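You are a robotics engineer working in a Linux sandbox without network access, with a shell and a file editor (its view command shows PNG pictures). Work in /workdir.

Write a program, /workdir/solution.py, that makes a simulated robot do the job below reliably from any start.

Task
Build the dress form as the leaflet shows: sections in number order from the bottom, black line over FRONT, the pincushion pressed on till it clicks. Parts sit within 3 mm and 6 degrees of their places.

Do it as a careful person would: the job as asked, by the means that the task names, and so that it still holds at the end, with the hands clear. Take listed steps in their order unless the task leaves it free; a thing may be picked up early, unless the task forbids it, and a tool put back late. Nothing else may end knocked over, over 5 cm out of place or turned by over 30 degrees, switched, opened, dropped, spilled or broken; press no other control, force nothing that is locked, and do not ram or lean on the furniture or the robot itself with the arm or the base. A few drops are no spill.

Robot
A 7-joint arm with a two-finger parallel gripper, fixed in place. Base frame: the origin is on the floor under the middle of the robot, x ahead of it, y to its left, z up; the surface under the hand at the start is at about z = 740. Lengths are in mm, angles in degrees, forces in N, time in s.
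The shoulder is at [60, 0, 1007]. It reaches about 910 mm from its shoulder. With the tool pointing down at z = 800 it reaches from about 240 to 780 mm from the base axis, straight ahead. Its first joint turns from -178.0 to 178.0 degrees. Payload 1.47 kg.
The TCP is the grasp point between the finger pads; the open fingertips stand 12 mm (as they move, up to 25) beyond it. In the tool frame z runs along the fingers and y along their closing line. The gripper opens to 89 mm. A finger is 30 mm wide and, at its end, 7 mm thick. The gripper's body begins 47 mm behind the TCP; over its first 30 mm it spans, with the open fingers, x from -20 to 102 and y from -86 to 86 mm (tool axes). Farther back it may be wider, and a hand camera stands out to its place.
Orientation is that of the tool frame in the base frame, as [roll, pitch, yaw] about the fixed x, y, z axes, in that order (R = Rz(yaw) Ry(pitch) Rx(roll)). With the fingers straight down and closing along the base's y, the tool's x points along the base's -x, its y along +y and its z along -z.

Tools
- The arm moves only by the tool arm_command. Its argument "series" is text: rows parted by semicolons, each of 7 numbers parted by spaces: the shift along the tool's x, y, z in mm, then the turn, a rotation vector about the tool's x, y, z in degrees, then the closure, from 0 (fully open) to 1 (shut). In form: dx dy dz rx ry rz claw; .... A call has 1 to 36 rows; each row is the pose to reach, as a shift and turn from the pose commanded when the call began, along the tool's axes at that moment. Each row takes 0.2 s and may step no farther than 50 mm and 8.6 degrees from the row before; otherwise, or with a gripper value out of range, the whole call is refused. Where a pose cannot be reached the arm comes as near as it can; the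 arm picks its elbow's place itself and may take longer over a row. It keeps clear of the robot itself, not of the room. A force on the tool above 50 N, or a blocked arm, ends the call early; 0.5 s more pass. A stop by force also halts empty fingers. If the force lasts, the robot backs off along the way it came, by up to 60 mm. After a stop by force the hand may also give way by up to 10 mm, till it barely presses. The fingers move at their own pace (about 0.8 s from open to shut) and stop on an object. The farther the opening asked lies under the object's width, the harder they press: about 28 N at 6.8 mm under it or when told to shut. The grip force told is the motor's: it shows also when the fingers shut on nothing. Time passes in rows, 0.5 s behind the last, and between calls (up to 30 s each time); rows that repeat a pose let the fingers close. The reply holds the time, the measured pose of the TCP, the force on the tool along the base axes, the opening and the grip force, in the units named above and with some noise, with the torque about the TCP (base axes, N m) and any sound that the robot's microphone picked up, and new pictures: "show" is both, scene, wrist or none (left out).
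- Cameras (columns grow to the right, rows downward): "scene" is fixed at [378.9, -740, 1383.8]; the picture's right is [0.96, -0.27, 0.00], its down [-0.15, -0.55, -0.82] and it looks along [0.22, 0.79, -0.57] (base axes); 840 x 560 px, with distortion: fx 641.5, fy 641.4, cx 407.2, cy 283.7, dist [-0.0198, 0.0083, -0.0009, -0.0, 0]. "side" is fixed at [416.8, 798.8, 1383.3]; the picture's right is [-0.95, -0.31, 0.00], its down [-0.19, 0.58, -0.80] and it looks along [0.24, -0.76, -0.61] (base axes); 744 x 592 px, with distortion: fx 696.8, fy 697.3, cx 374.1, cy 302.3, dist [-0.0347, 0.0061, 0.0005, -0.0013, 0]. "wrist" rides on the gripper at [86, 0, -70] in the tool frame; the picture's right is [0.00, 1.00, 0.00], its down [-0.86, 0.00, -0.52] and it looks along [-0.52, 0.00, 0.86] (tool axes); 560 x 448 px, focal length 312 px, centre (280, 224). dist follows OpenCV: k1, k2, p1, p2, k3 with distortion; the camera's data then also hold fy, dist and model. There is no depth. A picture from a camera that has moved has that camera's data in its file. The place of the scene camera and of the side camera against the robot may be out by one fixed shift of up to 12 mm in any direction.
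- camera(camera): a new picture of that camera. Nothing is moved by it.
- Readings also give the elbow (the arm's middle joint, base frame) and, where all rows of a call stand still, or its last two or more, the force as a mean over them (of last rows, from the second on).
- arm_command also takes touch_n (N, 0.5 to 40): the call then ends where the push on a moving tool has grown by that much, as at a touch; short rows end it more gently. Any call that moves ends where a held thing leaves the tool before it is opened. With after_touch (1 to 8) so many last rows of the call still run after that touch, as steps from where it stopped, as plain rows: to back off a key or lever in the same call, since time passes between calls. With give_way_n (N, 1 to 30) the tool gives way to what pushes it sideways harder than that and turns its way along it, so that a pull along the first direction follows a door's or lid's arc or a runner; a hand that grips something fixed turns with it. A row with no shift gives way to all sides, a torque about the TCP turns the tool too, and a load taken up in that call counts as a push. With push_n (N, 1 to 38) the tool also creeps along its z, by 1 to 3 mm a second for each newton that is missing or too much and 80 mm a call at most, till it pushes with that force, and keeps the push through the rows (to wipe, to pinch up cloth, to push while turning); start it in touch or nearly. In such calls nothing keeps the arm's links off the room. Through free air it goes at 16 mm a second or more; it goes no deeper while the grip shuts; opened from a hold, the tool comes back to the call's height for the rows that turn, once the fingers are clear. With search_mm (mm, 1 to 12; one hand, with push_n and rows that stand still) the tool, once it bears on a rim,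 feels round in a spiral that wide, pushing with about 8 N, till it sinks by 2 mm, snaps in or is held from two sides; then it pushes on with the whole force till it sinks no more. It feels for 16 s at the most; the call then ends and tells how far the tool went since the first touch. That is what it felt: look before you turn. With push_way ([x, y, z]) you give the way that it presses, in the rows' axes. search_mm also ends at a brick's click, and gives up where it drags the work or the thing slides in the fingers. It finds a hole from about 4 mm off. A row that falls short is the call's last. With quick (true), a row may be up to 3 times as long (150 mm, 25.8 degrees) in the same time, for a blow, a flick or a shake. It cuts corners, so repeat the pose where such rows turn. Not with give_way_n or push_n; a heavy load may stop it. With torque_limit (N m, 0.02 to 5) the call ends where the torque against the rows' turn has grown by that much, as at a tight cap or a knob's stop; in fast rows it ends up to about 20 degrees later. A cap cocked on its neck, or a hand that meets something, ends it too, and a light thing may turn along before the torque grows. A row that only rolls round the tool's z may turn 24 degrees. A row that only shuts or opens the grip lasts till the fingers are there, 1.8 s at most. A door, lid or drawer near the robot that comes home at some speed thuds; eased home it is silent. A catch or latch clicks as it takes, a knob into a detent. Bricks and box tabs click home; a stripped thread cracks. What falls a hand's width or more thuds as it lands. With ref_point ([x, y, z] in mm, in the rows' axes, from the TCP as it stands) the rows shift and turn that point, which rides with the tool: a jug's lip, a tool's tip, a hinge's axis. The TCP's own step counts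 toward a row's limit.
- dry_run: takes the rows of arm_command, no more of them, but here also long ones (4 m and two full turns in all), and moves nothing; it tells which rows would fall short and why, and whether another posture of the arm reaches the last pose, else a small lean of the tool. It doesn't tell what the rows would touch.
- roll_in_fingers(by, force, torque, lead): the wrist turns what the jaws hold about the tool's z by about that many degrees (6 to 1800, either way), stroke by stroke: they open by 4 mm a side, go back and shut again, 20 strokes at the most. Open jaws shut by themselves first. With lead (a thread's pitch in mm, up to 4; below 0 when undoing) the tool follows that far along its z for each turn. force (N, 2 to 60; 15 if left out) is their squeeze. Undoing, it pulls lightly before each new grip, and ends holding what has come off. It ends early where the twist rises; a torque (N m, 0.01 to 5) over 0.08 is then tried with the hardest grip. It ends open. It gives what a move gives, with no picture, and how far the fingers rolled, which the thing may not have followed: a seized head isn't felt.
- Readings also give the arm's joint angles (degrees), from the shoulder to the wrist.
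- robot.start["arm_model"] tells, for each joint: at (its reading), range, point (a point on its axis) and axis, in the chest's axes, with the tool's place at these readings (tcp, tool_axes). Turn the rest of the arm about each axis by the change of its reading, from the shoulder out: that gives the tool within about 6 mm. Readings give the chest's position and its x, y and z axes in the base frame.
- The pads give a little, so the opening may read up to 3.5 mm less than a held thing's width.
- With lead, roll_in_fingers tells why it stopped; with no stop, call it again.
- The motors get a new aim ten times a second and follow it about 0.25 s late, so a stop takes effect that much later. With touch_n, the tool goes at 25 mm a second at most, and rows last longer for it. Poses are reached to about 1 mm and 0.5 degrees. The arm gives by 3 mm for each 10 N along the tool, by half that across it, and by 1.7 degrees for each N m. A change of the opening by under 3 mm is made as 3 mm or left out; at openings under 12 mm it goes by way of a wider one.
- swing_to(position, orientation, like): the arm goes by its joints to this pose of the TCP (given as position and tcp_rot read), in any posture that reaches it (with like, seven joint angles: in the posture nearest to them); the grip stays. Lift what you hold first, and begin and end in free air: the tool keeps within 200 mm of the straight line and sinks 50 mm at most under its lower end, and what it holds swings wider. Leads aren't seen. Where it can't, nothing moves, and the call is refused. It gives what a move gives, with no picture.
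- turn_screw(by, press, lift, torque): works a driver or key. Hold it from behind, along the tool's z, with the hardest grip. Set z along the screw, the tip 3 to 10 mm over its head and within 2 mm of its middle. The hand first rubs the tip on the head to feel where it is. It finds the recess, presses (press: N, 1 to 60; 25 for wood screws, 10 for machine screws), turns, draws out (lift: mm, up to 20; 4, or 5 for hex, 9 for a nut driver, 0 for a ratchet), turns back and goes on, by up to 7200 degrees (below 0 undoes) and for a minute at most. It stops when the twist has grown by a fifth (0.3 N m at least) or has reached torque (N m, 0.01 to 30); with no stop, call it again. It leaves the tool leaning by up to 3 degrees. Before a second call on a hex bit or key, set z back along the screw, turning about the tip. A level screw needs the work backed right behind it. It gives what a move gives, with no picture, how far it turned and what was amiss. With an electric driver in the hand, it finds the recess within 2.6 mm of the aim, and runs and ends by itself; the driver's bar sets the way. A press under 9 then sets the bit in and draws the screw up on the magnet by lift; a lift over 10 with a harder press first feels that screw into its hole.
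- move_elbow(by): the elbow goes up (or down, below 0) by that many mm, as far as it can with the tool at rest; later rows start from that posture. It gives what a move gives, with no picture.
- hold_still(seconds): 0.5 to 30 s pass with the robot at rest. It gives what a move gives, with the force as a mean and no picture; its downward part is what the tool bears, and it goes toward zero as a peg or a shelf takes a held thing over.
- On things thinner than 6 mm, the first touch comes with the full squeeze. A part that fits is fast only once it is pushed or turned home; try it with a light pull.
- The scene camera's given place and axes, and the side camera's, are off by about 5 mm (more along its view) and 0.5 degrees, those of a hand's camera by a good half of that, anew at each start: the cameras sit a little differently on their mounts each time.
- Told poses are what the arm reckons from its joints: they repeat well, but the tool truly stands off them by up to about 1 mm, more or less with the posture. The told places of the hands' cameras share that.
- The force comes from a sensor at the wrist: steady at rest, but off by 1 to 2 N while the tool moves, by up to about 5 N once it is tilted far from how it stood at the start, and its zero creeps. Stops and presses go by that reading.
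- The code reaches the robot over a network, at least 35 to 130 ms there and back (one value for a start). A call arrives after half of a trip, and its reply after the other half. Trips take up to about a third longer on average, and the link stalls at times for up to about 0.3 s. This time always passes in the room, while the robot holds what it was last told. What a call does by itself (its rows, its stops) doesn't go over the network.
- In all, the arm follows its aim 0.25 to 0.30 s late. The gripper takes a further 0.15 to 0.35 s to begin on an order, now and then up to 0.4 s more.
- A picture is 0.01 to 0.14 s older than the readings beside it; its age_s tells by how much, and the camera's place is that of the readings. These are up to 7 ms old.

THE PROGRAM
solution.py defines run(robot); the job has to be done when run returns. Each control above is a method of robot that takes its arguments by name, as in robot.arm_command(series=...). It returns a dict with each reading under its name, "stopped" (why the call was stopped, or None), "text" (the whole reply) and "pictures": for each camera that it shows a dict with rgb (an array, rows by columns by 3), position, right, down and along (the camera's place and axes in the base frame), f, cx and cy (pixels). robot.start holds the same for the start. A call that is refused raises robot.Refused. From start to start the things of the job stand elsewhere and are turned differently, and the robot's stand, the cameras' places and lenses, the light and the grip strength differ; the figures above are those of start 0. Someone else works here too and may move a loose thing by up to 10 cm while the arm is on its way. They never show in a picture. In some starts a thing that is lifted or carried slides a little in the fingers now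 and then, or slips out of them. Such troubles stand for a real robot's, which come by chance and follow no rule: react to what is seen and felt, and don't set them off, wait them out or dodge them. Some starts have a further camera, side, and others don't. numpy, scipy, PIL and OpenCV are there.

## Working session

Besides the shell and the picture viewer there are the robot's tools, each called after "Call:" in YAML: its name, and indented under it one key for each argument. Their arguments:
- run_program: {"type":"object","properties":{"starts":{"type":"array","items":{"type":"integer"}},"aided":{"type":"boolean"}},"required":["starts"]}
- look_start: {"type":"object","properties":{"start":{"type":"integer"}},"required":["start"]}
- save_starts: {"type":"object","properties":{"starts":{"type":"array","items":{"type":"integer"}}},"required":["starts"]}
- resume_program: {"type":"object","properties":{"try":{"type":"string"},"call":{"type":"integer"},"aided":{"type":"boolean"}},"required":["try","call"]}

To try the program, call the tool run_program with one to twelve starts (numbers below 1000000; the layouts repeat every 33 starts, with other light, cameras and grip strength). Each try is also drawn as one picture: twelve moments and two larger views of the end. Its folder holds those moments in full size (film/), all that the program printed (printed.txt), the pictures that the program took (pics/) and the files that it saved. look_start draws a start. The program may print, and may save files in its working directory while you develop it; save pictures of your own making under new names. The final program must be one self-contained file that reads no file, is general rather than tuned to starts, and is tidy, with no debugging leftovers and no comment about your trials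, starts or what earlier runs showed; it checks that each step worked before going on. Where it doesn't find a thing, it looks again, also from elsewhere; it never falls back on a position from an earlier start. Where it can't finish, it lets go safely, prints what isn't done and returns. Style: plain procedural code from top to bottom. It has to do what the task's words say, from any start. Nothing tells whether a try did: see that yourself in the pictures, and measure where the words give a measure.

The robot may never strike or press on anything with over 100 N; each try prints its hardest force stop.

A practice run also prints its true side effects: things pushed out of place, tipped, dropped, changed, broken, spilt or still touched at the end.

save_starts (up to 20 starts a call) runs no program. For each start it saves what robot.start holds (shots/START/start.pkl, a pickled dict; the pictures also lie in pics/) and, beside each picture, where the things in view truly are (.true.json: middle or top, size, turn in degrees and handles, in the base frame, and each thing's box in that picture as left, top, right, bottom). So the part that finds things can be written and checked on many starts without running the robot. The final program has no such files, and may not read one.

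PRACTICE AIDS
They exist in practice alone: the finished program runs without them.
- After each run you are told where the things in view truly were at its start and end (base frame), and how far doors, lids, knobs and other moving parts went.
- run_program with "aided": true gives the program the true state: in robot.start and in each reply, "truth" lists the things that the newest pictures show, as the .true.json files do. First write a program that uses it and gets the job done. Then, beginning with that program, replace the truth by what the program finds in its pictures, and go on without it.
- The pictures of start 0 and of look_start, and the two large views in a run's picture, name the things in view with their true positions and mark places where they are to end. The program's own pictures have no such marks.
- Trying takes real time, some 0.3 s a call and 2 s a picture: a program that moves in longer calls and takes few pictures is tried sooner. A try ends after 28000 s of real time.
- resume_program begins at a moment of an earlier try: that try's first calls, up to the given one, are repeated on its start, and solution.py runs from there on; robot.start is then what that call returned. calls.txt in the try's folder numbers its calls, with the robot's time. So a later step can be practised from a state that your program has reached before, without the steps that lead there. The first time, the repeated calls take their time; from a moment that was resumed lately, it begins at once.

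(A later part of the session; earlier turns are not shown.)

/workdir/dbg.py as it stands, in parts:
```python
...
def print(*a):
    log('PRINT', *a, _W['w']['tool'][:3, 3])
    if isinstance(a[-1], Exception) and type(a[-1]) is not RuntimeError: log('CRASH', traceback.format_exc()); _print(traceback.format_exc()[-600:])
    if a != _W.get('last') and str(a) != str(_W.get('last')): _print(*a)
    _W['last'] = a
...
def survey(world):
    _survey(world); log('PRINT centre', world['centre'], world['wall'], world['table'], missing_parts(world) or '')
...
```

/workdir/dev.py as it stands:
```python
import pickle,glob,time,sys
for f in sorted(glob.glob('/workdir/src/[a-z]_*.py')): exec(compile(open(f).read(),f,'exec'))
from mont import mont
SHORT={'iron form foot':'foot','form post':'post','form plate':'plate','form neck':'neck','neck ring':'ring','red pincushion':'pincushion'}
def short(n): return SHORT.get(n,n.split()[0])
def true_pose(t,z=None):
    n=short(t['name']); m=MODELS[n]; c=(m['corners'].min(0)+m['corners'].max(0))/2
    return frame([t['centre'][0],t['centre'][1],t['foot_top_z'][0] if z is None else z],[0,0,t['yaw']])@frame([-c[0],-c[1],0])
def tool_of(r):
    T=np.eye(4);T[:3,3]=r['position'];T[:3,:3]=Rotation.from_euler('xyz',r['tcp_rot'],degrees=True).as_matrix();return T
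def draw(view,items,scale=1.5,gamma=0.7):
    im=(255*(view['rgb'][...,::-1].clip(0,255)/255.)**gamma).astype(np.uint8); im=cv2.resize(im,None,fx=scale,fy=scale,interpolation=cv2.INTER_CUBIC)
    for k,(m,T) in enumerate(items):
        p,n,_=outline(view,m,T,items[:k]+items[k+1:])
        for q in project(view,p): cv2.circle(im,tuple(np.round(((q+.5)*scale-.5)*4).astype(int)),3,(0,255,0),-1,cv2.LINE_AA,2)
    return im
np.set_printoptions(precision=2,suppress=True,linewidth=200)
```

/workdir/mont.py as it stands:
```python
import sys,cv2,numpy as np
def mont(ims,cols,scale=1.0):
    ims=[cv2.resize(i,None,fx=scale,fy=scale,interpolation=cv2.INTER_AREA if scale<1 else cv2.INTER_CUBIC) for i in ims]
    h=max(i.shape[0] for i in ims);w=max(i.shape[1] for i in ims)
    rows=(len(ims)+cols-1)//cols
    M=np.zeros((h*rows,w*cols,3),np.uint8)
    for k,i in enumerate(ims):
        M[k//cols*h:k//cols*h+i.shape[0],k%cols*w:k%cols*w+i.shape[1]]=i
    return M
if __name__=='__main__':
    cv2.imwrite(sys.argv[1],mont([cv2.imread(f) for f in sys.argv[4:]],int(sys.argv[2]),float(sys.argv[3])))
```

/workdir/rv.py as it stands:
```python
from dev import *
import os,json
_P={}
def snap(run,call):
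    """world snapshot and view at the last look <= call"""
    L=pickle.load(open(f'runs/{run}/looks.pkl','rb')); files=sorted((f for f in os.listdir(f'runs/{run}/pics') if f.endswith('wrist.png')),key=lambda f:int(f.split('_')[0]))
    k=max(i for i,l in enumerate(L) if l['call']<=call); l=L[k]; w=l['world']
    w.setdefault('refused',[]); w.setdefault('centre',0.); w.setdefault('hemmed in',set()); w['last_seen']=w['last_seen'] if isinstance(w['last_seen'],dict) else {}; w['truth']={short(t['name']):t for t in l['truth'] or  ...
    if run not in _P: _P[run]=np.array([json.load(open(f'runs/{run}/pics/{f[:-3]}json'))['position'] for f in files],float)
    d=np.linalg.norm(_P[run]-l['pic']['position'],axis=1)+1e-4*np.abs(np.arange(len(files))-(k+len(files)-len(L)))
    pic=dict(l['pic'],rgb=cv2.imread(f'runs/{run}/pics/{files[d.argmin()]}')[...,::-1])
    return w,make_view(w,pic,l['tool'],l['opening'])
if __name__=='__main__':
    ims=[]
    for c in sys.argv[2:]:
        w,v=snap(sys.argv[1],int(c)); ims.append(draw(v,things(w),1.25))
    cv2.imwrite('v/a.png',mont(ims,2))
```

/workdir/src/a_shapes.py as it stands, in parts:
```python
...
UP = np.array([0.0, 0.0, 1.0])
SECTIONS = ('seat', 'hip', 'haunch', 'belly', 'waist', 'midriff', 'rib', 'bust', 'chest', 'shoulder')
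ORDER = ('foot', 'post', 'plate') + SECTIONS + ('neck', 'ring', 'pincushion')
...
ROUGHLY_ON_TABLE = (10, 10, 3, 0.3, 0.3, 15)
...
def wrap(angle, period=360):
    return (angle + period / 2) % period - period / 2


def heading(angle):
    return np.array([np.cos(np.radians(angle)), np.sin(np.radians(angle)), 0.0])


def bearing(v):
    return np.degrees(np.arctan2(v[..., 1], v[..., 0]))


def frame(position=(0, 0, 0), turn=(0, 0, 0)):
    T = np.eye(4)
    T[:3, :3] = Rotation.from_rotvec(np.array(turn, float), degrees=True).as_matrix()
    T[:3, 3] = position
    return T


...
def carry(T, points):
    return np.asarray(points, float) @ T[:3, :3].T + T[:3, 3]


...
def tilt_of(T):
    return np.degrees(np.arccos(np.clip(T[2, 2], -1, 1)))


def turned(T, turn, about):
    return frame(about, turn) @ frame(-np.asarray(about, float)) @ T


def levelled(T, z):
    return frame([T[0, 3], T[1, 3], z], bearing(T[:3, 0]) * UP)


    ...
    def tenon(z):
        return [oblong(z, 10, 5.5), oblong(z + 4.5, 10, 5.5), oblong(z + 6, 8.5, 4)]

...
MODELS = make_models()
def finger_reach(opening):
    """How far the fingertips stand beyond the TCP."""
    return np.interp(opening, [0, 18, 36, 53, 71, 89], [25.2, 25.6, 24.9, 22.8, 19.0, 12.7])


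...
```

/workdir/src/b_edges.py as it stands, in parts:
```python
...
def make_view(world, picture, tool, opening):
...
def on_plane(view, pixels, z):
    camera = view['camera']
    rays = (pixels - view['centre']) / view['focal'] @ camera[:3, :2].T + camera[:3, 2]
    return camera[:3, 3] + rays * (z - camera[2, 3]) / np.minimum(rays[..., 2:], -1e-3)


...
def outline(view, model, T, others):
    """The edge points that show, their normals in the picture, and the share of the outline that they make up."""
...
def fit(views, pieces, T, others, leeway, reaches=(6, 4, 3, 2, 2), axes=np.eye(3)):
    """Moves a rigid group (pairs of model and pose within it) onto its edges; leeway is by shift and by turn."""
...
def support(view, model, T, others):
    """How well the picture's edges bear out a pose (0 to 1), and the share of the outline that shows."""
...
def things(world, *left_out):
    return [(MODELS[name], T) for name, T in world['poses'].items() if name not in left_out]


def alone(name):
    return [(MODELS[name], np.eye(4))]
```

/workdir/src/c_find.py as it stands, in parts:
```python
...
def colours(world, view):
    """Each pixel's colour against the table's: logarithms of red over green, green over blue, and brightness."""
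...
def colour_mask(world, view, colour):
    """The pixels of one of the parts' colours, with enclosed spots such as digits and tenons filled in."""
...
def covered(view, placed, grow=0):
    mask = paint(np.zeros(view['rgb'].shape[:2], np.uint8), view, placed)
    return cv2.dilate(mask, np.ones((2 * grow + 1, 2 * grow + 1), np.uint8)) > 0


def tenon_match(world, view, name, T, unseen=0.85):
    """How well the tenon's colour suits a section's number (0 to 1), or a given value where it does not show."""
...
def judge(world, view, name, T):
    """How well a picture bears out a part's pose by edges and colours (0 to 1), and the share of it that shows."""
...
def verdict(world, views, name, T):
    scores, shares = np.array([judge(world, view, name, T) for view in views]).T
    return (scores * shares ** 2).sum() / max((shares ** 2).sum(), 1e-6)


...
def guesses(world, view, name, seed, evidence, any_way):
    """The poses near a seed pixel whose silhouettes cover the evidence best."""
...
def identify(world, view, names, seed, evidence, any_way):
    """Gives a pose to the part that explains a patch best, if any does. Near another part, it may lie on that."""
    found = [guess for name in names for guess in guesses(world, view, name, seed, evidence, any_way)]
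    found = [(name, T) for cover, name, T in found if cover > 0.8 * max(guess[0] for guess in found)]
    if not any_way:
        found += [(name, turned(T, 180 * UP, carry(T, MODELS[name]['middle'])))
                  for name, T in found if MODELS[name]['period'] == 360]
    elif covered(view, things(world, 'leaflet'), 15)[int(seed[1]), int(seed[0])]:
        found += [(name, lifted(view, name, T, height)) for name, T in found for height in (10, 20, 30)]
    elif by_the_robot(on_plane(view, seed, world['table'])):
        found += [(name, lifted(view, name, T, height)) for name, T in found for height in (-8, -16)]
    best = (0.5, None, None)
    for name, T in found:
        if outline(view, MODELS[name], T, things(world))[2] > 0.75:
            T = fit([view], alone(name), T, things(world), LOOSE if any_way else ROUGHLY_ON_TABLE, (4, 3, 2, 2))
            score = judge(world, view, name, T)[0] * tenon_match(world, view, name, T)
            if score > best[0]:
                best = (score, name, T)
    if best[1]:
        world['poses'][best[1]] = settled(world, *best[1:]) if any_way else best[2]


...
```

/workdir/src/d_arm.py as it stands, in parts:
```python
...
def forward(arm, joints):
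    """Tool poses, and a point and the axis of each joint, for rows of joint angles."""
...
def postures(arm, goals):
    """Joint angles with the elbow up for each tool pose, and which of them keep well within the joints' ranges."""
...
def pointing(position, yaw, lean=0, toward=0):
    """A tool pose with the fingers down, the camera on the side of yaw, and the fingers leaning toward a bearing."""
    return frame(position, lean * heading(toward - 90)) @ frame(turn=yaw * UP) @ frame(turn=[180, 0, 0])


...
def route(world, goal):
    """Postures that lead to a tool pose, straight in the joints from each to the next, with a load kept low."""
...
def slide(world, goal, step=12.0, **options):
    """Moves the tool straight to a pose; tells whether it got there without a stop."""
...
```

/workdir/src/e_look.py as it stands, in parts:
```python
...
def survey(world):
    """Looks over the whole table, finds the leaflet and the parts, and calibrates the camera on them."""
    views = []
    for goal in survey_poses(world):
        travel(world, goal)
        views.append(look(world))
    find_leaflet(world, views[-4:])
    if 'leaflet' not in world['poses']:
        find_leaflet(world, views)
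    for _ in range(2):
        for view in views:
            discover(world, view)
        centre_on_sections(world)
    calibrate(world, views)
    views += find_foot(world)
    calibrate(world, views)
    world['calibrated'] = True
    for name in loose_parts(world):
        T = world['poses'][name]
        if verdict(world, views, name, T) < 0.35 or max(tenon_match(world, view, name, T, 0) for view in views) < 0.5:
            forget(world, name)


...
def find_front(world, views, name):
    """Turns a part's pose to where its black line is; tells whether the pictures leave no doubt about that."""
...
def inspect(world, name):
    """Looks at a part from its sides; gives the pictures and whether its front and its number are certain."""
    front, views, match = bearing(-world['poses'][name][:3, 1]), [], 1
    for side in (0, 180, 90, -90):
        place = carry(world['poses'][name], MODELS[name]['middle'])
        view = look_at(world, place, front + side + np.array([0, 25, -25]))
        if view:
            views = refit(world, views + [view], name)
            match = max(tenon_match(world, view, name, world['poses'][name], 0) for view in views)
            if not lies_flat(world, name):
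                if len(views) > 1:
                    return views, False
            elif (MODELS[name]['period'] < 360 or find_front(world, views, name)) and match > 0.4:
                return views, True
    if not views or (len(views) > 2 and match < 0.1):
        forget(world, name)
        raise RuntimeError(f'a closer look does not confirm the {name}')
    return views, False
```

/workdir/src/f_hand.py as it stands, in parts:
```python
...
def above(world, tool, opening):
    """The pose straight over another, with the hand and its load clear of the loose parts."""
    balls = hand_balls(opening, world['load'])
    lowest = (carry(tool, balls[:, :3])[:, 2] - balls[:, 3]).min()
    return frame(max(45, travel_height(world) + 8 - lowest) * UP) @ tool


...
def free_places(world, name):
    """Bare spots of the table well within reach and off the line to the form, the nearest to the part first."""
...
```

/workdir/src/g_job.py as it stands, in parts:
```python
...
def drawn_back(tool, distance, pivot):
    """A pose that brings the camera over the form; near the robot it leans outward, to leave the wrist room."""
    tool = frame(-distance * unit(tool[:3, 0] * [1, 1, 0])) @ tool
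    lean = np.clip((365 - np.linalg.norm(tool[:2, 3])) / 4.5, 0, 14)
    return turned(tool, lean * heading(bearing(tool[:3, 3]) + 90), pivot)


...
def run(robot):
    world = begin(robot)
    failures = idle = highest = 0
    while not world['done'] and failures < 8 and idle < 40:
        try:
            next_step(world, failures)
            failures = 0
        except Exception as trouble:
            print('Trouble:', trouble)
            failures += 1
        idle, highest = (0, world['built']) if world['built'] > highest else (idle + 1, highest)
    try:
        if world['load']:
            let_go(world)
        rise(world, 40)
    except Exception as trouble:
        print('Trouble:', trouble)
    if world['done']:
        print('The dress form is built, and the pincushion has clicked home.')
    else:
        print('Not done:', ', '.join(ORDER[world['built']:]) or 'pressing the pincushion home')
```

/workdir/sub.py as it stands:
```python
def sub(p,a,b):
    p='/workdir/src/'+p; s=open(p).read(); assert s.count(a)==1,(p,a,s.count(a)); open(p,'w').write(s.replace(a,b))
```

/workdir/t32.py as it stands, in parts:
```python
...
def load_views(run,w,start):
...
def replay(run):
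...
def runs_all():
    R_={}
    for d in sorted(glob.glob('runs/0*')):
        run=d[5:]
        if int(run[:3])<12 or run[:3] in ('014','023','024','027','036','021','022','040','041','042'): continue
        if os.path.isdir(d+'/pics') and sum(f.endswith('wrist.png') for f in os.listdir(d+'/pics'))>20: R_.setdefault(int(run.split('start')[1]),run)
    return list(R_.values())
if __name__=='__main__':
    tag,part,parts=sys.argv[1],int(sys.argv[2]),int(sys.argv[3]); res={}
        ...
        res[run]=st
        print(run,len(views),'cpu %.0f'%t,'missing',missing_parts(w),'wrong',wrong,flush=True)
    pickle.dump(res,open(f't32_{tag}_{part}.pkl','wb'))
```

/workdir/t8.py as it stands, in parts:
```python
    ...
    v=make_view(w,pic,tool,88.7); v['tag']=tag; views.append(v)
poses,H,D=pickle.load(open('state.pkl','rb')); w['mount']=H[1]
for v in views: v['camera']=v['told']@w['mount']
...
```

```bash
cd /workdir && python3 - <<'EOF'
from sub import sub
sub('c_find.py', '''    """Gives a pose to the part that explains a patch best, if any does. Near another part, it may lie on that."""
''', '''    """Gives a pose to the part that explains a patch best, if any does. Near another part, it may lie on that.
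    An upright section is named only from a picture that shows its tenon."""
''')
sub('c_find.py', '''    if best[1]:
        world['poses'][best[1]]''', '''    if best[1] and (tilt_of(best[2]) > 25 or tenon_match(world, view, *best[1:], 0) > 0.8):
        world['poses'][best[1]]''')
sub('e_look.py', '''        if verdict(world, views, name, T) < 0.35 or max(tenon_match(world, view, name, T, 0) for view in views) < 0.5:
''', '''        if verdict(world, views, name, T) < 0.35 or max(tenon_match(world, view, name, T, 0) for view in views) < 0.8:
''')
sub('e_look.py', "find_front(world, views, name)) and match > 0.4:", "find_front(world, views, name)) and match > 0.8:")
sub('e_look.py', "(len(views) > 2 and match < 0.1)", "(len(views) > 2 and match < 0.8)")
EOF
head -12 runs/037_start53/log.txt | cut -c1-150
export OMP_NUM_THREADS=1 OPENBLAS_NUM_THREADS=1; (python3 t32.py new 0 2 > o1.txt 2>&1 &  python3 t32.py new 1 2 > o2.txt 2>&1; wait); cat o1.txt o2.txt | wc -l; cat o1.txt o2.txt | grep -v "missing \[\] wrong \[\]"
```

```text
8 13 drift [-0.00 1.66 -0.10] [0.00 -0.00 -0.00]
12 18 drift [0.53 -1.36 0.36] [-0.00 -0.00 -0.00]
19 30 drift [0.59 1.52 0.54] [0.00 0.00 0.00]
50 86 PRINT centre -55.11 945.86 740.05 
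50 86 aside pincushion
54 97 grasp pincushion 0.00 [707.47 -94.46 740.05] [0.00 0.00 -1.00] 0.00 33.80 -13.58
70 119 load pincushion 0.86 [0.08 -0.03 -0.00] [-0.36 0.15 -0.15]
70 119 rest pincushion [540.00 -260.00 740.05] 0.00 0.71
72 121 load pincushion 0.88 [-0.33 -0.27 0.17] [-0.26 0.17 -0.21]
81 137 drift [-0.24 0.11 0.99] [0.03 -0.10 0.10]
91 151 load post 0.76 [-0.58 -0.11 0.28] [-0.04 -0.25 -0.29]
94 155 load post 0.70 [-0.09 0.46 -0.02] [0.25 0.05 0.67]
81
037_start53 ERR RuntimeError('the foot is not to be found')
```

```bash
cd /workdir && cat > t35.py <<'EOF'
from t32 import *
run=sys.argv[1]
w,views,truth=replay(run)
try: survey(w)
except Exception as e: print(e)
T=true_pose(truth['foot']); ims=[]
for i,v in enumerate(views[:11]):
    s,share=support(v,MODELS['foot'],T,things(w,'foot'))
    if share>0.5:
        m=colour_mask(w,v,'black'); inside=covered(v,[(MODELS['foot'],T)])
        T2=fit([v],alone('foot'),T,things(w,'foot'),ROUGHLY_ON_TABLE)
        c=colours(w,v)[cv2.erode(inside.astype(np.uint8),np.ones((7,7)))>0]
        print(i,share.round(2),support(v,MODELS['foot'],T2,things(w,'foot'))[0],judge(w,v,'foot',T2),(m&inside).sum()/inside.sum(),np.percentile(c,[10,50,90],axis=0).T.round(2).tolist())
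        im=v['rgb'][...,::-1].astype(np.uint8); im2=im.copy(); im2[m]=(255,0,255); ims+= [cv2.resize(x,None,fx=.6,fy=.6) for x in (im,im2)]
cv2.imwrite('v/a.png',mont(ims[:8],4))
EOF
python3 t35.py 037_start53
```

```text
the foot is not to be found
0 0.92 0.7669519200601259 (np.float64(0.7669519200601259), np.float64(0.9059040590405905)) 0.8307641306149511 [[0.05, 0.09, 0.14], [0.04, 0.07, 0.17], [-2.33, -0.95, -0.39]]
1 1.0 0.8814479060560777 (np.float64(0.8711094640649768), np.float64(1.0)) 0.8120225422667502 [[0.04, 0.09, 0.14], [0.03, 0.07, 0.14], [-1.33, -0.95, -0.17]]
2 1.0 0.8466800282877578 (np.float64(0.8466800282877578), np.float64(1.0)) 0.919147224456959 [[0.07, 0.11, 0.14], [0.05, 0.07, 0.15], [-1.29, -0.91, -0.47]]
4 1.0 0.8137954446465602 (np.float64(0.8021525735961434), np.float64(1.0)) 0.806344696969697 [[0.04, 0.09, 0.14], [0.03, 0.06, 0.16], [-1.32, -0.86, -0.21]]
9 0.76 0.6571617301783408 (np.float64(0.5864385550022311), np.float64(0.7239488117001828)) 0.6892722924496071 [[0.04, 0.11, 0.18], [0.03, 0.08, 0.18], [-1.4, -0.77, 0.22]]
10 0.54 0.49582704320286225 (np.float64(0.37590424398524175), np.float64(0.5121951219512195)) 0.5988766674467587 [[0.08, 0.13, 0.2], [0.05, 0.1, 0.22], [-1.29, -0.7, 0.16]]
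```

View /workdir/v/a.png

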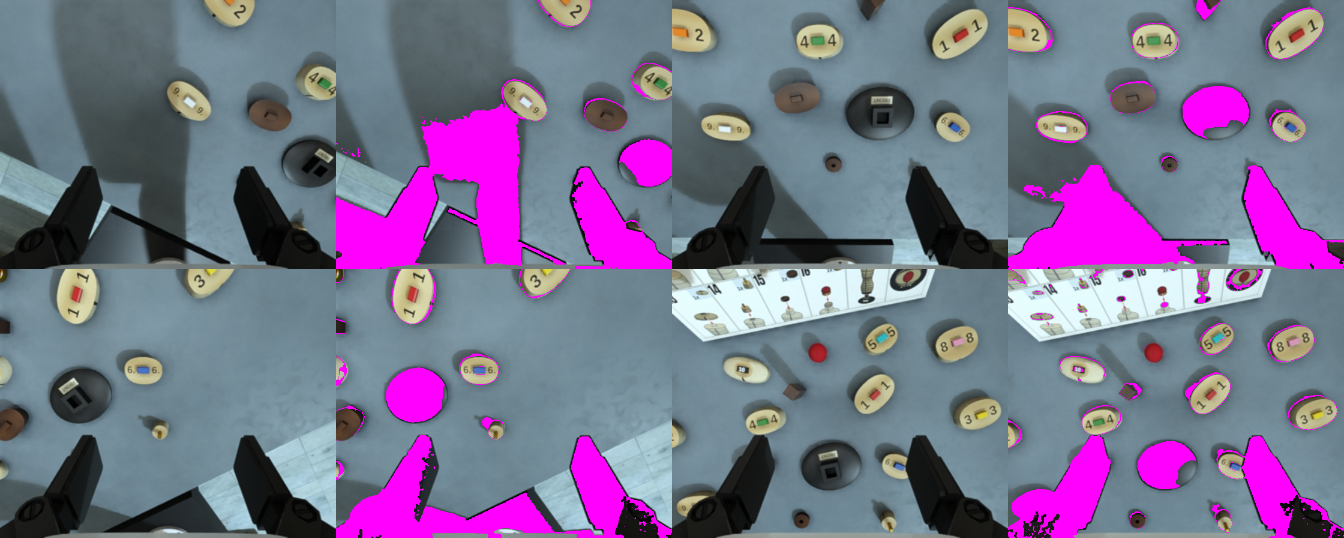

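```bash
cd /workdir && cat > t36.py <<'EOF'
from t32 import *
run=sys.argv[1]
w,views,truth=replay(run)
print(truth['foot']['centre'],truth['foot']['yaw'])
_id=identify
def ident(world,view,names,seed,ev,any_way):
    r=_id(world,view,names,seed,ev,any_way)
    if names==['foot']:
        spot=on_plane(view,seed,750)
        print([v is view for v in views].index(True),seed,spot.round(),'foot' in world['poses'])
        if np.linalg.norm(spot-truth['foot']['centre'])<50:
            for cover,name,T in guesses(world,view,'foot',seed,ev,False):
                T2=fit([view],alone(name),T,things(world),ROUGHLY_ON_TABLE,(4,3,2,2))
                print('   ',round(cover),T[:3,3].round(),round(bearing(T[:3,0])),T2[:3,3].round(),round(bearing(T2[:3,0])),judge(world,view,name,T2))
dev.identify=ident
try: survey(w)
except Exception as e: print(e)
EOF
python3 t36.py 037_start53 | head -50
```

```text
[484.0, -72.0, 755.0] 91.0
0 [244. 247.] [346. 224. 750.] False
0 [270. 370.] [214. 110. 750.] False
0 [524. 269.] [492. -63. 750.] False
    4586 [491. -70. 740.] 105 [491. -66. 743.] 107 (np.float64(0.24655731032040978), np.float64(0.8278260869565217))
    4586 [491. -70. 740.] -75 [490. -66. 743.] -73 (np.float64(0.2541356910603864), np.float64(0.8479427549194991))
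    4466 [491. -70. 740.] 90 [491. -70. 738.] 90 (np.float64(0.2999633504728875), np.float64(0.8339483394833949))
1 [194. 394.] [206. 115. 750.] False
1 [340. 178.] [499. -63. 750.] False
    5077 [487. -70. 740.] 75 [487. -69. 744.] 79 (np.float64(0.36406597507854227), np.float64(1.0))
    5077 [487. -70. 740.] -105 [487. -68. 745.] -101 (np.float64(0.3510020437347846), np.float64(1.0))
    5071 [489. -70. 740.] 105 [488. -72. 737.] 104 (np.float64(0.2838386903899764), np.float64(1.0))
2 [132. 210.] [486. -80. 750.] False
    6537 [485. -76. 740.] 75 [483. -75. 738.] 84 (np.float64(0.4739710486273588), np.float64(1.0))
    6537 [485. -76. 740.] -105 [483. -75. 738.] -96 (np.float64(0.4547667576746125), np.float64(1.0))
    6521 [485. -79. 740.] 90 [483. -77. 740.] 93 (np.float64(0.45659906477596535), np.float64(1.0))
2 [162. 419.] [231.  85. 750.] False
4 [251. 328.] [495. -59. 750.] False
    4286 [492. -71. 740.] 90 [493. -72. 744.] 86 (np.float64(0.25339455851161685), np.float64(1.0))
    4286 [492. -71. 740.] -90 [494. -73. 744.] -94 (np.float64(0.25116530609559706), np.float64(1.0))
    4263 [489. -71. 740.] 105 [485. -72. 733.] 100 (np.float64(0.4528932505365149), np.float64(1.0))
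6 [243. 377.] [339. 256. 750.] False
8 [393. 423.] [519. -62. 750.] False
    2074 [497. -72. 740.] 105 [497. -72. 740.] 101 (np.float64(0.3516859114061292), np.float64(0.48625429553264604))
    2074 [497. -72. 740.] -75 [497. -72. 740.] -78 (np.float64(0.36046572738944416), np.float64(0.39928057553956836))
    2037 [497. -68. 740.] 120 [496. -67. 740.] 120 (np.float64(0.3145433389438592), np.float64(0.48))
9 [276. 414.] [509. -68. 750.] False
    2889 [488. -64. 740.] 135 [489. -65. 741.] 133 (np.float64(0.2148002631941212), np.float64(0.7132867132867133))
    2889 [488. -64. 740.] -45 [489. -65. 740.] -49 (np.float64(0.22977911674373871), np.float64(0.6544789762340036))
    2861 [490. -69. 740.] 105 [489. -71. 739.] 101 (np.float64(0.34491144582532834), np.float64(0.7219343696027634))
10 [194. 421.] [ 503. -114.  750.] False
    1111 [493. -80. 740.] 75 [494. -80. 742.] 72 (np.float64(0.2106345681316262), np.float64(0.5415224913494809))
    1111 [493. -80. 740.] -105 [495. -80. 742.] -105 (np.float64(0.2634954320318728), np.float64(0.45960502692998206))
    1105 [493. -80. 740.] 60 [493. -81. 741.] 62 (np.float64(0.26956286122950257), np.float64(0.5343642611683849))
0 [244. 247.] [346. 224. 750.] False
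0 [270. 370.] [214. 110. 750.] False
0 [524. 269.] [492. -63. 750.] False
    4586 [491. -70. 740.] 105 [491. -66. 743.] 107 (np.float64(0.24655731032040978), np.float64(0.8278260869565217))
    4586 [491. -70. 740.] -75 [490. -66. 743.] -73 (np.float64(0.2541356910603864), np.float64(0.8479427549194991))
    4466 [491. -70. 740.] 90 [491. -70. 738.] 90 (np.float64(0.2999633504728875), np.float64(0.8339483394833949))
1 [194. 394.] [206. 115. 750.] False
1 [340. 178.] [499. -63. 750.] False
    5077 [487. -70. 740.] 75 [487. -69. 744.] 79 (np.float64(0.36406597507854227), np.float64(1.0))
    5077 [487. -70. 740.] -105 [487. -68. 745.] -101 (np.float64(0.3510020437347846), np.float64(1.0))
    5071 [489. -70. 740.] 105 [488. -72. 737.] 104 (np.float64(0.2838386903899764), np.float64(1.0))
2 [132. 210.] [486. -80. 750.] False
    6537 [485. -76. 740.] 75 [483. -75. 738.] 84 (np.float64(0.4739710486273588), np.float64(1.0))
    6537 [485. -76. 740.] -105 [483. -75. 738.] -96 (np.float64(0.4547667576746125), np.float64(1.0))
    6521 [485. -79. 740.] 90 [483. -77. 740.] 93 (np.float64(0.45659906477596535), np.float64(1.0))
2 [162. 419.] [231.  85. 750.] False
```

```bash
cd /workdir && cat > t37.py <<'EOF'
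from t32 import *
res=[]
for run in runs_all()[int(sys.argv[1])::2]:
    w,_,truth=replay(run); s=int(run.split('start')[1])
    start=w['robot'].start
    views=[make_view(w,p,tool,88.8) for p,tool in load_views(run,w,start)[:11]]
    c=np.array(truth['foot']['centre']); row=np.zeros(5,int)
    for v in views:
        if outline(v,MODELS['foot'],true_pose(truth['foot']),[])[2]<0.85: continue
        hand=[(v['fingers'],v['tool'])]
        mask=colour_mask(w,v,'black')&~covered(v,hand,2)
        depth=cv2.distanceTransform(np.pad(mask,1).astype(np.uint8),cv2.DIST_L2,3)[1:-1,1:-1]
        depth=cv2.GaussianBlur(depth,(0,0),2)*covered(v,[(MODELS['foot'],true_pose(truth['foot']))])
        row[0]+=1
        if depth.max()<12: continue
        seed=np.array(np.unravel_index(depth.argmax(),depth.shape)[::-1],float)
        ev=mask.astype(np.float32)-~(mask|covered(v,hand,2))
        G=[T for _,_,T in guesses(w,v,'foot',seed,ev,False)]
        G2=G+[T@frame(turn=180*UP) for T in G]
        sc=lambda Ts,r:max(judge(w,v,'foot',fit([v],alone('foot'),T,[],ROUGHLY_ON_TABLE,r))[0] for T in Ts)>0.5
        a=sc(G2,(4,3,2,2))
        row[1]+=a; row[2]+=sc(G2,(8,6,4,3,2,2)); row[3]+=a or sc([frame(6*heading(k))@G[0] for k in range(0,360,60)],(4,3,2,2))
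        row[4]+=a or sc([frame(6*heading(k))@T for T in G for k in range(0,360,90)],(4,3,2,2))
    res.append(row); 
    if row[1]<row[0]*0.6: print(run,row,flush=True)
print(np.sum(res,0))
EOF
export OMP_NUM_THREADS=1 OPENBLAS_NUM_THREADS=1; (python3 t37.py 0 > o1.txt 2>&1 &  python3 t37.py 1 > o2.txt 2>&1; wait); cat o1.txt o2.txt
```

```text
013_start5 [4 2 4 3 4]
028_start51 [3 1 2 2 2]
034_start101 [2 0 1 1 2]
[163 154 159 158 160]
013_start2 [2 1 2 2 2]
034_start87 [3 1 2 3 3]
037_start53 [4 0 2 4 4]
043_start65 [4 2 4 3 3]
[171 157 167 167 169]
```

```bash
cd /workdir && python3 - <<'EOF'
from sub import sub
sub('c_find.py', '''    if not any_way:
        found += [(name, turned(T, 180''', '''    if names == ['foot']:
        found += [(name, frame(6 * heading(way)) @ T) for name, T in found[:3] for way in range(0, 360, 90)]
    if not any_way:
        found += [(name, turned(T, 180''')
EOF
export OMP_NUM_THREADS=1 OPENBLAS_NUM_THREADS=1; (python3 t32.py new 0 2 > o1.txt 2>&1 &  python3 t32.py new 1 2 > o2.txt 2>&1; wait); cat o1.txt o2.txt | wc -l; cat o1.txt o2.txt | grep -v "missing \[\] wrong \[\]"; cat o1.txt o2.txt | awk '{print $4}' | sort -n | tail -3
```

```text
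81
037_start53 ERR RuntimeError('the foot has been moved')
14
14
15
```

```bash
cd /workdir && cat > t38.py <<'EOF'
from t32 import *
W={}
for run in runs_all():
    s=int(run.split('start')[1])%33
    if s in W or run=='037_start53': continue
    w,views,truth=replay(run); survey(w)
    W[s]={k:v for k,v in w.items() if k not in ('robot','reply')}
    print(s,w['poses']['leaflet'][:2,3].round(),round(w['centre']),flush=True)
pickle.dump(W,open('layouts.pkl','wb'))
EOF
OMP_NUM_THREADS=1 python3 t38.py | tr '\n' ';'; python3 - <<'EOF'
from dev import *
W=pickle.load(open('layouts.pkl','rb'))
for n in ORDER:
    P=np.array([w['poses'][n][:2,3]-w['poses']['leaflet'][:2,3] for w in W.values()]); print(n,P.min(0).round(),P.max(0).round())
g=[]
for w in W.values():
    C={n:carry(w['poses'][n],MODELS[n]['corners'])[:,:2] for n in ORDER}
    g.append(min(np.linalg.norm(C[a][:,None]-C[b],axis=2).min() for a in ORDER for b in ORDER if a<b))
print(np.sort(g).round())
EOF
```

```text
13 [786. -51.] -8;0 [837.  31.] 52;1 [793.  -6.] 4;2 [794. 128.] 78;3 [838.  72.] 78;4 [775. -39.] -11;5 [785. -72.] -46;16 [785. -26.] -8;19 [786. -59.] -28;6 [774.  24.] 39;7 [774.  99.] 88;8 [842.  31.] 69;9 [ 789. -106.] -97;10 [783. -43.] -98;11 [785. -73.] -54;12 [828. -23.] -12;14 [ 796. -106.] -10;15 [795.  17.] 37;17 [ 787. -121.] -106;18 [775.  45.] 97;20 [772. -98.] -54;21 [ 789. -220.] -211;22 [ 771. -102.] -39;23 [ 829. -140.] -90;24 [844.  -1.] -8;25 [784. -30.] -4;26 [790.  29.] 23;27 [792.  -8.] 55;28 [784. -12.] 6;29 [820. -14.] -10;30 [835. -98.] 12;31 [790.  78.] 99;32 [767. -99.] -67;foot [-430. -104.] [-186.  116.]
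post [-429. -393.] [ 86. 386.]
plate [-475.  -49.] [-244.  376.]
seat [-207. -208.] [-140.  -41.]
hip [-292.  164.] [-129.  398.]
haunch [-392. -342.] [-239. -160.]
belly [-270.  -26.] [-142.  276.]
waist [-189. -271.] [-53. -51.]
midriff [-410. -221.] [-205.   19.]
rib [-175.  206.] [ 47. 345.]
bust [-271. -375.] [ -55. -182.]
chest [-395.  155.] [-197.  389.]
shoulder [-164.   19.] [-62. 239.]
neck [-459. -441.] [31. 77.]
ring [-407. -276.] [-17. 414.]
pincushion [-164. -149.] [-44. 143.]
[22. 23. 23. 23. 24. 25. 25. 26. 26. 26. 27. 27. 27. 28. 28. 28. 28. 28. 29. 29. 30. 30. 30. 31. 32. 33. 33. 34. 34. 34. 35. 35. 38.]
```

```bash
cd /workdir && cat > t39.py <<'EOF'
"""planner-only simulation on shuffled layouts: t39.py first last"""
from dev import *
import dev, copy
W=pickle.load(open('layouts.pkl','rb'))
EV=[]
dev.log=lambda *a: EV.append(' '.join(str(x) for x in a[:2])) if a[0] in ('aside',) else None
def layout(seed):
    rng=np.random.default_rng(seed); w=copy.deepcopy(W[rng.integers(33)])
    leaf=w['poses']['leaflet']; shift=np.array([rng.uniform(765,850),rng.uniform(-230,200),0])-leaf[:3,3]*[1,1,0]
    P={n:frame(shift)@T for n,T in w['poses'].items()}; w['wall']+=shift[0]; w['centre']+=shift[1]; L=P['leaflet'][:3,3]
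    box=dict(foot=(-435,-180,-120,120),post=(-440,60,-400,400),plate=(-480,-240,-100,400),neck=(-460,35,-450,100),ring=(-420,-15,-300,420),pincushion=(-200,-40,-160,160))
    placed={'leaflet':P['leaflet']}; C={}
    for n in ('foot',)+SECTIONS+('post','plate','neck','ring','pincushion'):
        for k in range(3000):
            if n in box: b=box[n]; T=frame([L[0]+rng.uniform(*b[:2]),L[1]+rng.uniform(*b[2:]),w['table']],rng.uniform(0,360)*UP)
            else: T=frame([*rng.normal(0,12+k/10,2),0])@P[n]@frame(turn=(rng.uniform(0,360) if rng.random()<.3 else rng.normal(0,20))*UP)
            c=carry(T,MODELS[n]['corners'])[:,:2]
            if ((c[:,0]>L[0]-25)&(abs(c[:,1]-L[1])<240)).any() or np.linalg.norm(T[:2,3]-[60,0])>840 or (n=='foot' and np.linalg.norm(T[:2,3])<340): continue
            if all(np.linalg.norm(T[:2,3]-placed[o][:2,3])>150 or (np.linalg.norm(c[:,None]-q,axis=2).min()>22 and np.linalg.norm(T[:2,3]-placed[o][:2,3])>MODELS[o]['radius']*.8) for o,q in C.items()): break
        placed[n]=levelled(T,w['table']); C[n]=c
    w['poses']=placed
    class R: Refused=KeyError
    w['robot']=R; w['reply']=dict(text='',force=np.zeros(3))
    foot=placed['foot'][:3,3]; goal=pointing([450,0,1000],0); w['tool']=goal; w['joints']=postures(w['arm'],[goal])[0][0]
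    return w
def put(w,T,j=None):
    if j is None:
        j,f=postures(w['arm'],[T]); j=j[0]; j[6]=w['joints'][6]+wrap(j[6]-w['joints'][6])
        err=np.linalg.norm(forward(w['arm'],j[None])[0][0][:3,3]-T[:3,3])
        if err>3 or abs(j[6])>175 or j[1]<-43 or j[3]>174: EV.append('LIMIT %s %s err %.0f'%(sys._getframe(3).f_code.co_name,j.round(),err))
    w['tool'],w['joints']=T,j
    if w['load']: w['poses'][w['load'][0]]=T@w['load'][1]
def command(w,shifts,**o):
    row=np.array(shifts[-1],float); 
    if np.abs(row).max()>0: put(w,w['tool']@frame(row[:3],row[3:]))
def set_fingers(w,o):
    w['aim']=min(o,88.8)
    if w['load']: return
    w['opening']=w['aim']+(12 if sys._getframe(1).f_code.co_name=='pick' and 'tool' in sys._getframe(1).f_locals else 0)
def travel(w,goal): put(w,goal,route(w,goal)[-1])
def check_seated(w,name,seat):
    w['poses'][name]=seat; slide(w,drawn_back(w['tool'],45,seat[:3,3])); w['built']+=1; w['refused'].clear()
def forget(w,n): w['poses'][n]=levelled(w['poses'][n],w['table'])
def drag(w,name,first,last):
    EV.append('drag '+name); travel(w,above(w,first,0)); w['poses'][name]=frame((last[:3,3]-first[:3,3])*[1,1,0])@w['poses'][name]
def press_home(w):
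    top=carry(w['poses']['pincushion'],UP*27); w['opening']=0
    travel(w,frame(40*UP)@pointing(top+finger_reach(0)*UP,bearing(w['tool'][:3,0]))); w['done']=True
def feel_in(w,tool,slack): slide(w,tool); return True
dev.__dict__.update(command=command,set_fingers=set_fingers,travel=travel,check_seated=check_seated,forget=forget,drag=drag,press_home=press_home,feel_in=feel_in,
    look=lambda w:{'v':1},review=lambda *a:None,refit=lambda w,v,n:v,measure_load=lambda *a:0,follow_form=lambda w,v:w['poses'][ORDER[w['built']-1]],
    find_front=lambda *a:True,tenon_match=lambda *a:1,print=lambda *a:EV.append(' '.join(map(str,a))))
if __name__=='__main__':
    for seed in (range(int(sys.argv[1]),int(sys.argv[2])) if len(sys.argv)==3 else map(int,sys.argv[3:])):
        w=layout(seed); EV.clear(); dev.begin=lambda r:w; t=time.process_time(); dev.run(None)
        ev=[e for i,e in enumerate(EV) if e not in EV[:i] and not e.startswith('The dress')]
        print(seed,'OK' if w['done'] else 'FAIL','cpu %.0f'%(time.process_time()-t),w['poses']['foot'][:2,3].round(),len(EV),ev[:9],flush=True)
EOF
export OMP_NUM_THREADS=1 OPENBLAS_NUM_THREADS=1; (timeout 500 python3 t39.py 0 20 > o1.txt 2>&1 &  timeout 500 python3 t39.py 20 40 > o2.txt 2>&1; wait); cat o1.txt o2.txt | cut -c1-260
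```

```text
0 OK cpu 15 [ 357. -137.] 6 ['aside waist', 'aside rib', 'aside bust', 'aside neck', 'aside pincushion']
1 FAIL cpu 12 [ 653. -213.] 16 ['aside seat', 'aside waist', 'aside rib', 'aside bust', 'aside neck', 'LIMIT release [-20.  46.   0.  26.  -0. 108. -52.] err 5', 'Trouble: a pose is out of reach', 'LIMIT rise [-23.  40.   0.  29.  -0. 110. -56.] err 3', 'Not d
2 OK cpu 9 [379. 144.] 4 ['aside hip', 'aside rib', 'aside shoulder']
3 OK cpu 13 [499.  17.] 5 ['aside post', 'aside midriff', 'aside rib', 'aside pincushion']
4 OK cpu 12 [394. 216.] 7 ['aside hip', 'drag hip', 'aside rib', 'aside shoulder', 'aside ring']
5 OK cpu 13 [ 472. -115.] 6 ['aside post', 'aside midriff', 'aside rib', 'aside bust', 'aside neck']
6 OK cpu 14 [455.  46.] 4 ['aside rib', 'aside neck', 'aside ring']
7 OK cpu 12 [464.  56.] 6 ['aside hip', 'aside midriff', 'aside rib', 'aside shoulder', 'aside pincushion']
8 OK cpu 15 [615.  -4.] 7 ['aside rib', 'aside bust', 'aside shoulder', 'aside neck', 'aside ring', 'aside pincushion']
9 OK cpu 11 [553.  81.] 3 ['aside rib', 'aside pincushion']
10 OK cpu 11 [386. 129.] 3 ['aside rib', 'aside neck']
11 OK cpu 12 [380. -56.] 4 ['aside rib', 'aside neck', 'aside pincushion']
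12 FAIL cpu 9 [ 456. -185.] 43 ['aside waist', 'aside midriff', 'aside rib', 'aside bust', 'aside shoulder', 'Trouble: there is no place to set the shoulder down', 'Not done: post, plate, seat, hip, haunch, belly, waist, midriff, rib, bust, chest, shoulder, ne
13 OK cpu 12 [469.  17.] 6 ['aside post', 'aside hip', 'aside midriff', 'aside rib', 'aside shoulder']
14 OK cpu 11 [580. 106.] 4 ['aside haunch', 'aside rib', 'aside pincushion']
15 OK cpu 13 [411. -65.] 5 ['aside waist', 'aside midriff', 'aside rib', 'aside ring']
16 OK cpu 12 [ 455. -160.] 4 ['aside waist', 'aside bust', 'aside pincushion']
17 OK cpu 9 [438. -59.] 2 ['aside plate']
18 OK cpu 11 [412.   3.] 5 ['aside post', 'aside waist', 'aside rib', 'aside chest']
19 OK cpu 11 [ 424. -158.] 3 ['aside midriff', 'aside ring']
20 OK cpu 15 [ 502. -199.] 5 ['aside waist', 'aside bust', 'aside ring', 'aside pincushion']
21 OK cpu 13 [404. 107.] 5 ['aside post', 'aside rib', 'aside neck', 'aside pincushion']
22 OK cpu 13 [ 514. -202.] 4 ['aside rib', 'aside bust', 'aside pincushion']
23 OK cpu 10 [ 414. -138.] 4 ['aside waist', 'aside bust', 'aside neck']
24 OK cpu 13 [494.  33.] 4 ['aside rib', 'aside neck', 'aside pincushion']
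25 OK cpu 10 [ 424. -256.] 3 ['aside midriff', 'aside bust']
26 OK cpu 11 [ 532. -126.] 4 ['aside waist', 'aside shoulder', 'aside pincushion']
27 OK cpu 9 [439. -74.] 2 ['aside neck']
28 OK cpu 14 [413.  -9.] 8 ['aside hip', 'aside midriff', 'aside rib', 'aside bust', 'aside shoulder', 'aside neck', 'aside pincushion']
29 OK cpu 12 [441. -96.] 4 ['aside post', 'aside rib', 'aside ring']
30 OK cpu 13 [ 518. -122.] 5 ['aside hip', 'aside waist', 'aside bust', 'aside pincushion']
31 OK cpu 10 [456. 102.] 4 ['aside belly', 'aside rib', 'aside shoulder']
32 OK cpu 13 [461. -23.] 5 ['aside belly', 'aside waist', 'aside rib', 'aside neck']
33 OK cpu 12 [443. 182.] 6 ['aside hip', 'aside rib', 'aside chest', 'aside shoulder', 'aside ring']
34 OK cpu 17 [ 570. -129.] 9 ['aside post', 'aside belly', 'aside waist', 'aside bust', 'aside shoulder', 'aside neck', 'aside ring', 'aside pincushion']
35 OK cpu 15 [610.  75.] 8 ['aside seat', 'aside midriff', 'aside rib', 'aside chest', 'aside shoulder', 'aside ring', 'aside pincushion']
36 OK cpu 14 [467. 198.] 6 ['aside hip', 'aside rib', 'aside shoulder', 'aside neck', 'aside ring']
37 OK cpu 16 [ 565. -244.] 8 ['aside seat', 'aside waist', 'aside midriff', 'aside rib', 'aside neck', 'aside ring', 'aside pincushion']
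38 OK cpu 12 [513. 184.] 5 ['aside rib', 'aside shoulder', 'aside neck', 'aside ring']
39 OK cpu 12 [ 454. -153.] 5 ['aside waist', 'aside rib', 'aside bust', 'aside neck']
```

```bash
cd /workdir && export OMP_NUM_THREADS=1 OPENBLAS_NUM_THREADS=1; (nohup python3 t39.py 40 200 > o3.txt 2>&1 &); cat > t40.py <<'EOF'
from t39 import *
import traceback
def top(w,fn,extra=()):
    im=np.full((700,1300,3),255,np.uint8); px=lambda p:np.c_[650-p[:,1],1000-p[:,0]-50].round().astype(np.int32)
    for n,T in w['poses'].items():
        c=cv2.convexHull(px(carry(T,MODELS[n]['corners']))); cv2.polylines(im,[c],True,(0,0,0),1); cv2.putText(im,n,tuple(px(T[None,:3,3])[0]-[20,0]),0,.4,(255,0,0))
    for p in px(np.reshape(extra,(-1,3))): cv2.circle(im,tuple(p),2,(0,160,0),-1)
    cv2.imwrite(fn,im)
seed=int(sys.argv[1]); w=layout(seed); dev.begin=lambda r:w
_n=dev.next_step; first=[]
def nxt(w,f):
    try: return _n(w,f)
    except Exception as e:
        if not first:
            first.append(1); sys.stdout.write(traceback.format_exc()[-900:]+'\n')
            pickle.dump({k:v for k,v in w.items() if k!='robot'},open('state.pkl','wb'))
            top(w,f'v/{sys.argv[2]}.png',free_places(w,w['load'][0]) if w['load'] else ())
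        raise
dev.next_step=nxt; dev.run(None); sys.stdout.write(str(EV[:30])+'\n')
EOF
python3 t40.py 1 a; python3 t40.py 12 b
```

```text
Traceback (most recent call last):
  File "/workdir/t40.py", line 12, in nxt
    try: return _n(w,f)
                ~~^^^^^
  File "/workdir/src/g_job.py", line 322, in next_step
    return press_home(world)
  File "/workdir/t39.py", line 48, in press_home
    travel(w,frame(40*UP)@pointing(top+finger_reach(0)*UP,bearing(w['tool'][:3,0]))); w['done']=True
    ~~~~~~^^^^^^^^^^^^^^^^^^^^^^^^^^^^^^^^^^^^^^^^^^^^^^^^^^^^^^^^^^^^^^^^^^^^^^^^^^
  File "/workdir/t39.py", line 40, in travel
    def travel(w,goal): put(w,goal,route(w,goal)[-1])
                                   ~~~~~^^^^^^^^
  File "/workdir/src/d_arm.py", line 127, in route
    raise RuntimeError('a pose is out of reach')
RuntimeError: a pose is out of reach

['aside seat', 'aside waist', 'aside rib', 'aside bust', 'aside neck', 'LIMIT release [-20.  46.   0.  26.  -0. 108. -52.] err 5', 'Trouble: a pose is out of reach', 'Trouble: a pose is out of reach', 'Trouble: a pose is out of reach', 'Trouble: a pose is out of reach', 'Trouble: a pose is out of reach', 'Trouble: a pose is out of reach', 'Trouble: a pose is out of reach', 'Trouble: a pose is out of reach', 'LIMIT rise [-23.  40.   0.  29.  -0. 110. -56.] err 3', 'Not done: pressing the pincushion home']
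Traceback (most recent call last):
  File "/workdir/t40.py", line 12, in nxt
    try: return _n(w,f)
                ~~^^^^^
  File "/workdir/src/g_job.py", line 327, in next_step
    return move_aside(world, name)
  File "/workdir/src/g_job.py", line 292, in move_aside
    put_down(world, spin)
    ~~~~~~~~^^^^^^^^^^^^^
  File "/workdir/src/f_hand.py", line 214, in put_down
    rest = resting_pose(world, spin)
  File "/workdir/src/f_hand.py", line 207, in resting_pose
    raise RuntimeError(f'there is no place to set the {name} down')
RuntimeError: there is no place to set the shoulder down

['aside waist', 'aside midriff', 'aside rib', 'aside bust', 'aside shoulder', 'Trouble: there is no place to set the shoulder down', 'Trouble: there is no place to set the shoulder down', 'Trouble: there is no place to set the shoulder down', 'aside shoulder', 'Trouble: there is no place to set the shoulder down', 'Trouble: there is no place to set the shoulder down', 'Trouble: there is no place to set the shoulder down', 'aside shoulder', 'Trouble: there is no place to set the shoulder down', 'Trouble: there is no place to set the shoulder down', 'Trouble: there is no place to set the shoulder down', 'aside shoulder', 'Trouble: there is no place to set the shoulder down', 'Trouble: there is no place to set the shoulder down', 'Trouble: there is no place to set the shoulder down', 'aside shoulder', 'Trouble: there is no place to set the shoulder down', 'Trouble: there is no place to set the shoulder down', 'Trouble: there is no place to set the shoulder down', 'aside shoulder', 'Trouble: there is no place to set the shoulder down', 'Trouble: there is no place to set the shoulder down', 'Trouble: there is no place to set the shoulder down', 'aside shoulder', 'Trouble: there is no place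 to set the shoulder down']
```

View /workdir/v/b.png

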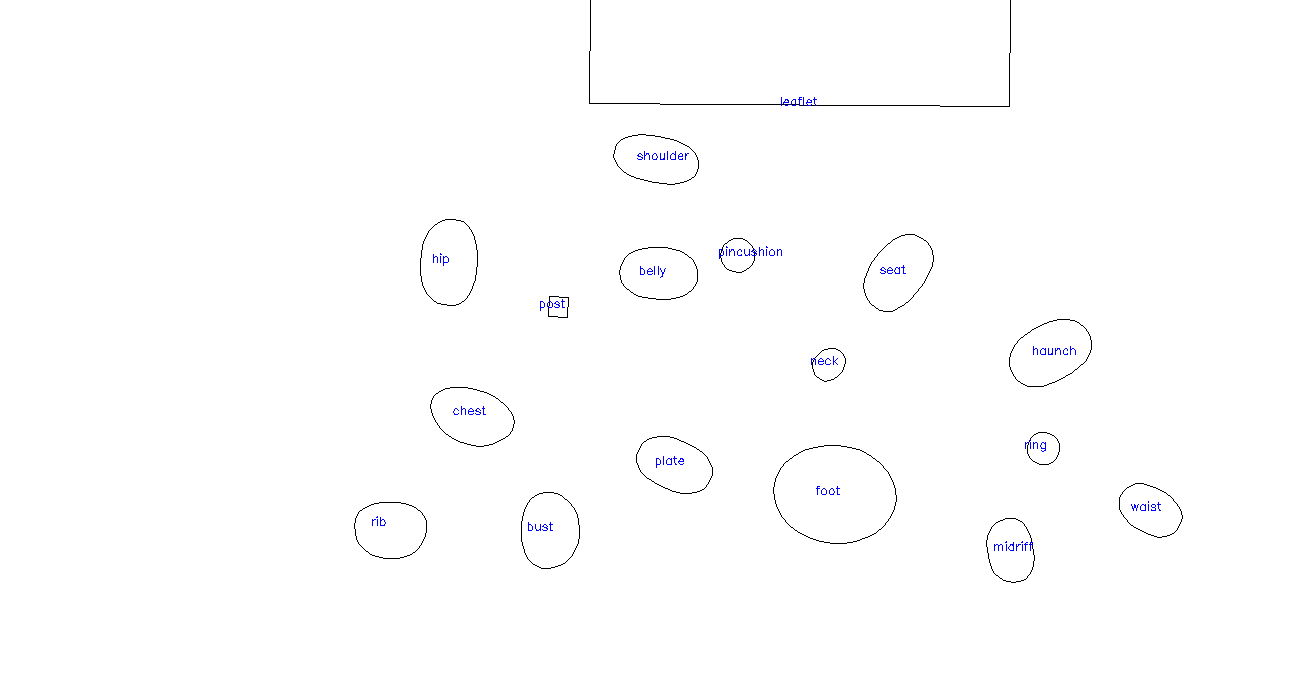

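```bash
cd /workdir && export OMP_NUM_THREADS=1 OPENBLAS_NUM_THREADS=1; (nohup python3 t39.py 200 330 > o4.txt 2>&1 &); sleep 570; cat o3.txt o4.txt | wc -l
```

```text
86
```

```bash
cd /workdir && sleep 575; cat o3.txt o4.txt | wc -l
```

```text
171
```

```bash
cd /workdir && sleep 560; cat o3.txt o4.txt | wc -l; cat o3.txt o4.txt | grep "FAIL\|Trouble\|LIMIT" | sed "s/'aside [a-z]*', //g" | cut -c1-220
```

```text
251
53 OK cpu 15 [ 629. -182.] 7 ['LIMIT rise [-18.  42.   0.  24.  -0. 114. -18.] err 6']
82 OK cpu 15 [ 653. -158.] 8 ['LIMIT rise [-15.  44.   0.  22.   0. 113.  52.] err 16']
116 OK cpu 13 [647. 183.] 6 ['LIMIT rise [ 17.  44.   0.  22.   0. 113. -18.] err 17']
126 FAIL cpu 11 [ 660. -292.] 43 ['Trouble: there is no place to set the bust down', 'Not done: post, plate, seat, hip, haunch, belly, waist, midriff, rib, bust, chest, shoulder, neck, ring, pincushion']
229 FAIL cpu 8 [ 485. -198.] 43 ['Trouble: there is no place to set the bust down', 'Not done: post, plate, seat, hip, haunch, belly, waist, midriff, rib, bust, chest, shoulder, neck, ring, pincushion']
256 FAIL cpu 43 [533. 113.] 80 ['drag hip', 'drag shoulder', 'Not done: post, plate, seat, hip, haunch, belly, waist, midriff, rib, bust, chest, shoulder, neck, ring, pincushion']
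299 FAIL cpu 6 [ 546. -186.] 43 ['Trouble: there is no place to set the shoulder down', 'Not done: post, plate, seat, hip, haunch, belly, waist, midriff, rib, bust, chest, shoulder, neck, ring, pincushion']
309 FAIL cpu 43 [492. 132.] 80 ['drag shoulder', 'Not done: post, plate, seat, hip, haunch, belly, waist, midriff, rib, bust, chest, shoulder, neck, ring, pincushion']
```

```bash
cd /workdir && export OMP_NUM_THREADS=1 OPENBLAS_NUM_THREADS=1; cat > t41.py <<'EOF'
from t39 import *
exec(open('t40.py').read().split('seed=')[0].split('import traceback')[1])
seed=int(sys.argv[1]); w=layout(seed); dev.begin=lambda r:w; _d=dev.drag; k=[]
def dr(w,name,a,b):
    k.append(1); sys.stdout.write(f"{name} {w['poses'][name][:2,3].round()} -> {(b-a)[:2,3].round()} free {len(free_places(w,name))}\n")
    if len(k)==1: top(w,f'v/{sys.argv[2]}.png',free_places(w,name))
    if len(k)>6: raise SystemExit
    _d(w,name,a,b)
dev.drag=dr; dev.run(None)
EOF
python3 t41.py 256 a; python3 t41.py 309 b; python3 -c "
import cv2,numpy as np
cv2.imwrite('v/a.png',np.vstack([cv2.resize(cv2.imread(f'v/{k}.png'),None,fx=.75,fy=.75,interpolation=cv2.INTER_AREA) for k in 'ab']))"
```

```text
hip [688. 539.] -> [-52. -30.] free 55
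shoulder [760. 322.] -> [-52.  30.] free 20
shoulder [709. 352.] -> [ 52. -30.] free 20
shoulder [760. 322.] -> [-52.  30.] free 20
shoulder [709. 352.] -> [ 52. -30.] free 20
shoulder [760. 322.] -> [-52.  30.] free 20
shoulder [709. 352.] -> [ 52. -30.] free 20
shoulder [695. 372.] -> [ 52. -30.] free 29
shoulder [747. 342.] -> [-52.  30.] free 29
shoulder [695. 372.] -> [ 52. -30.] free 29
shoulder [747. 342.] -> [-52.  30.] free 29
shoulder [695. 372.] -> [ 52. -30.] free 29
shoulder [747. 342.] -> [-52.  30.] free 29
shoulder [695. 372.] -> [ 52. -30.] free 29
```

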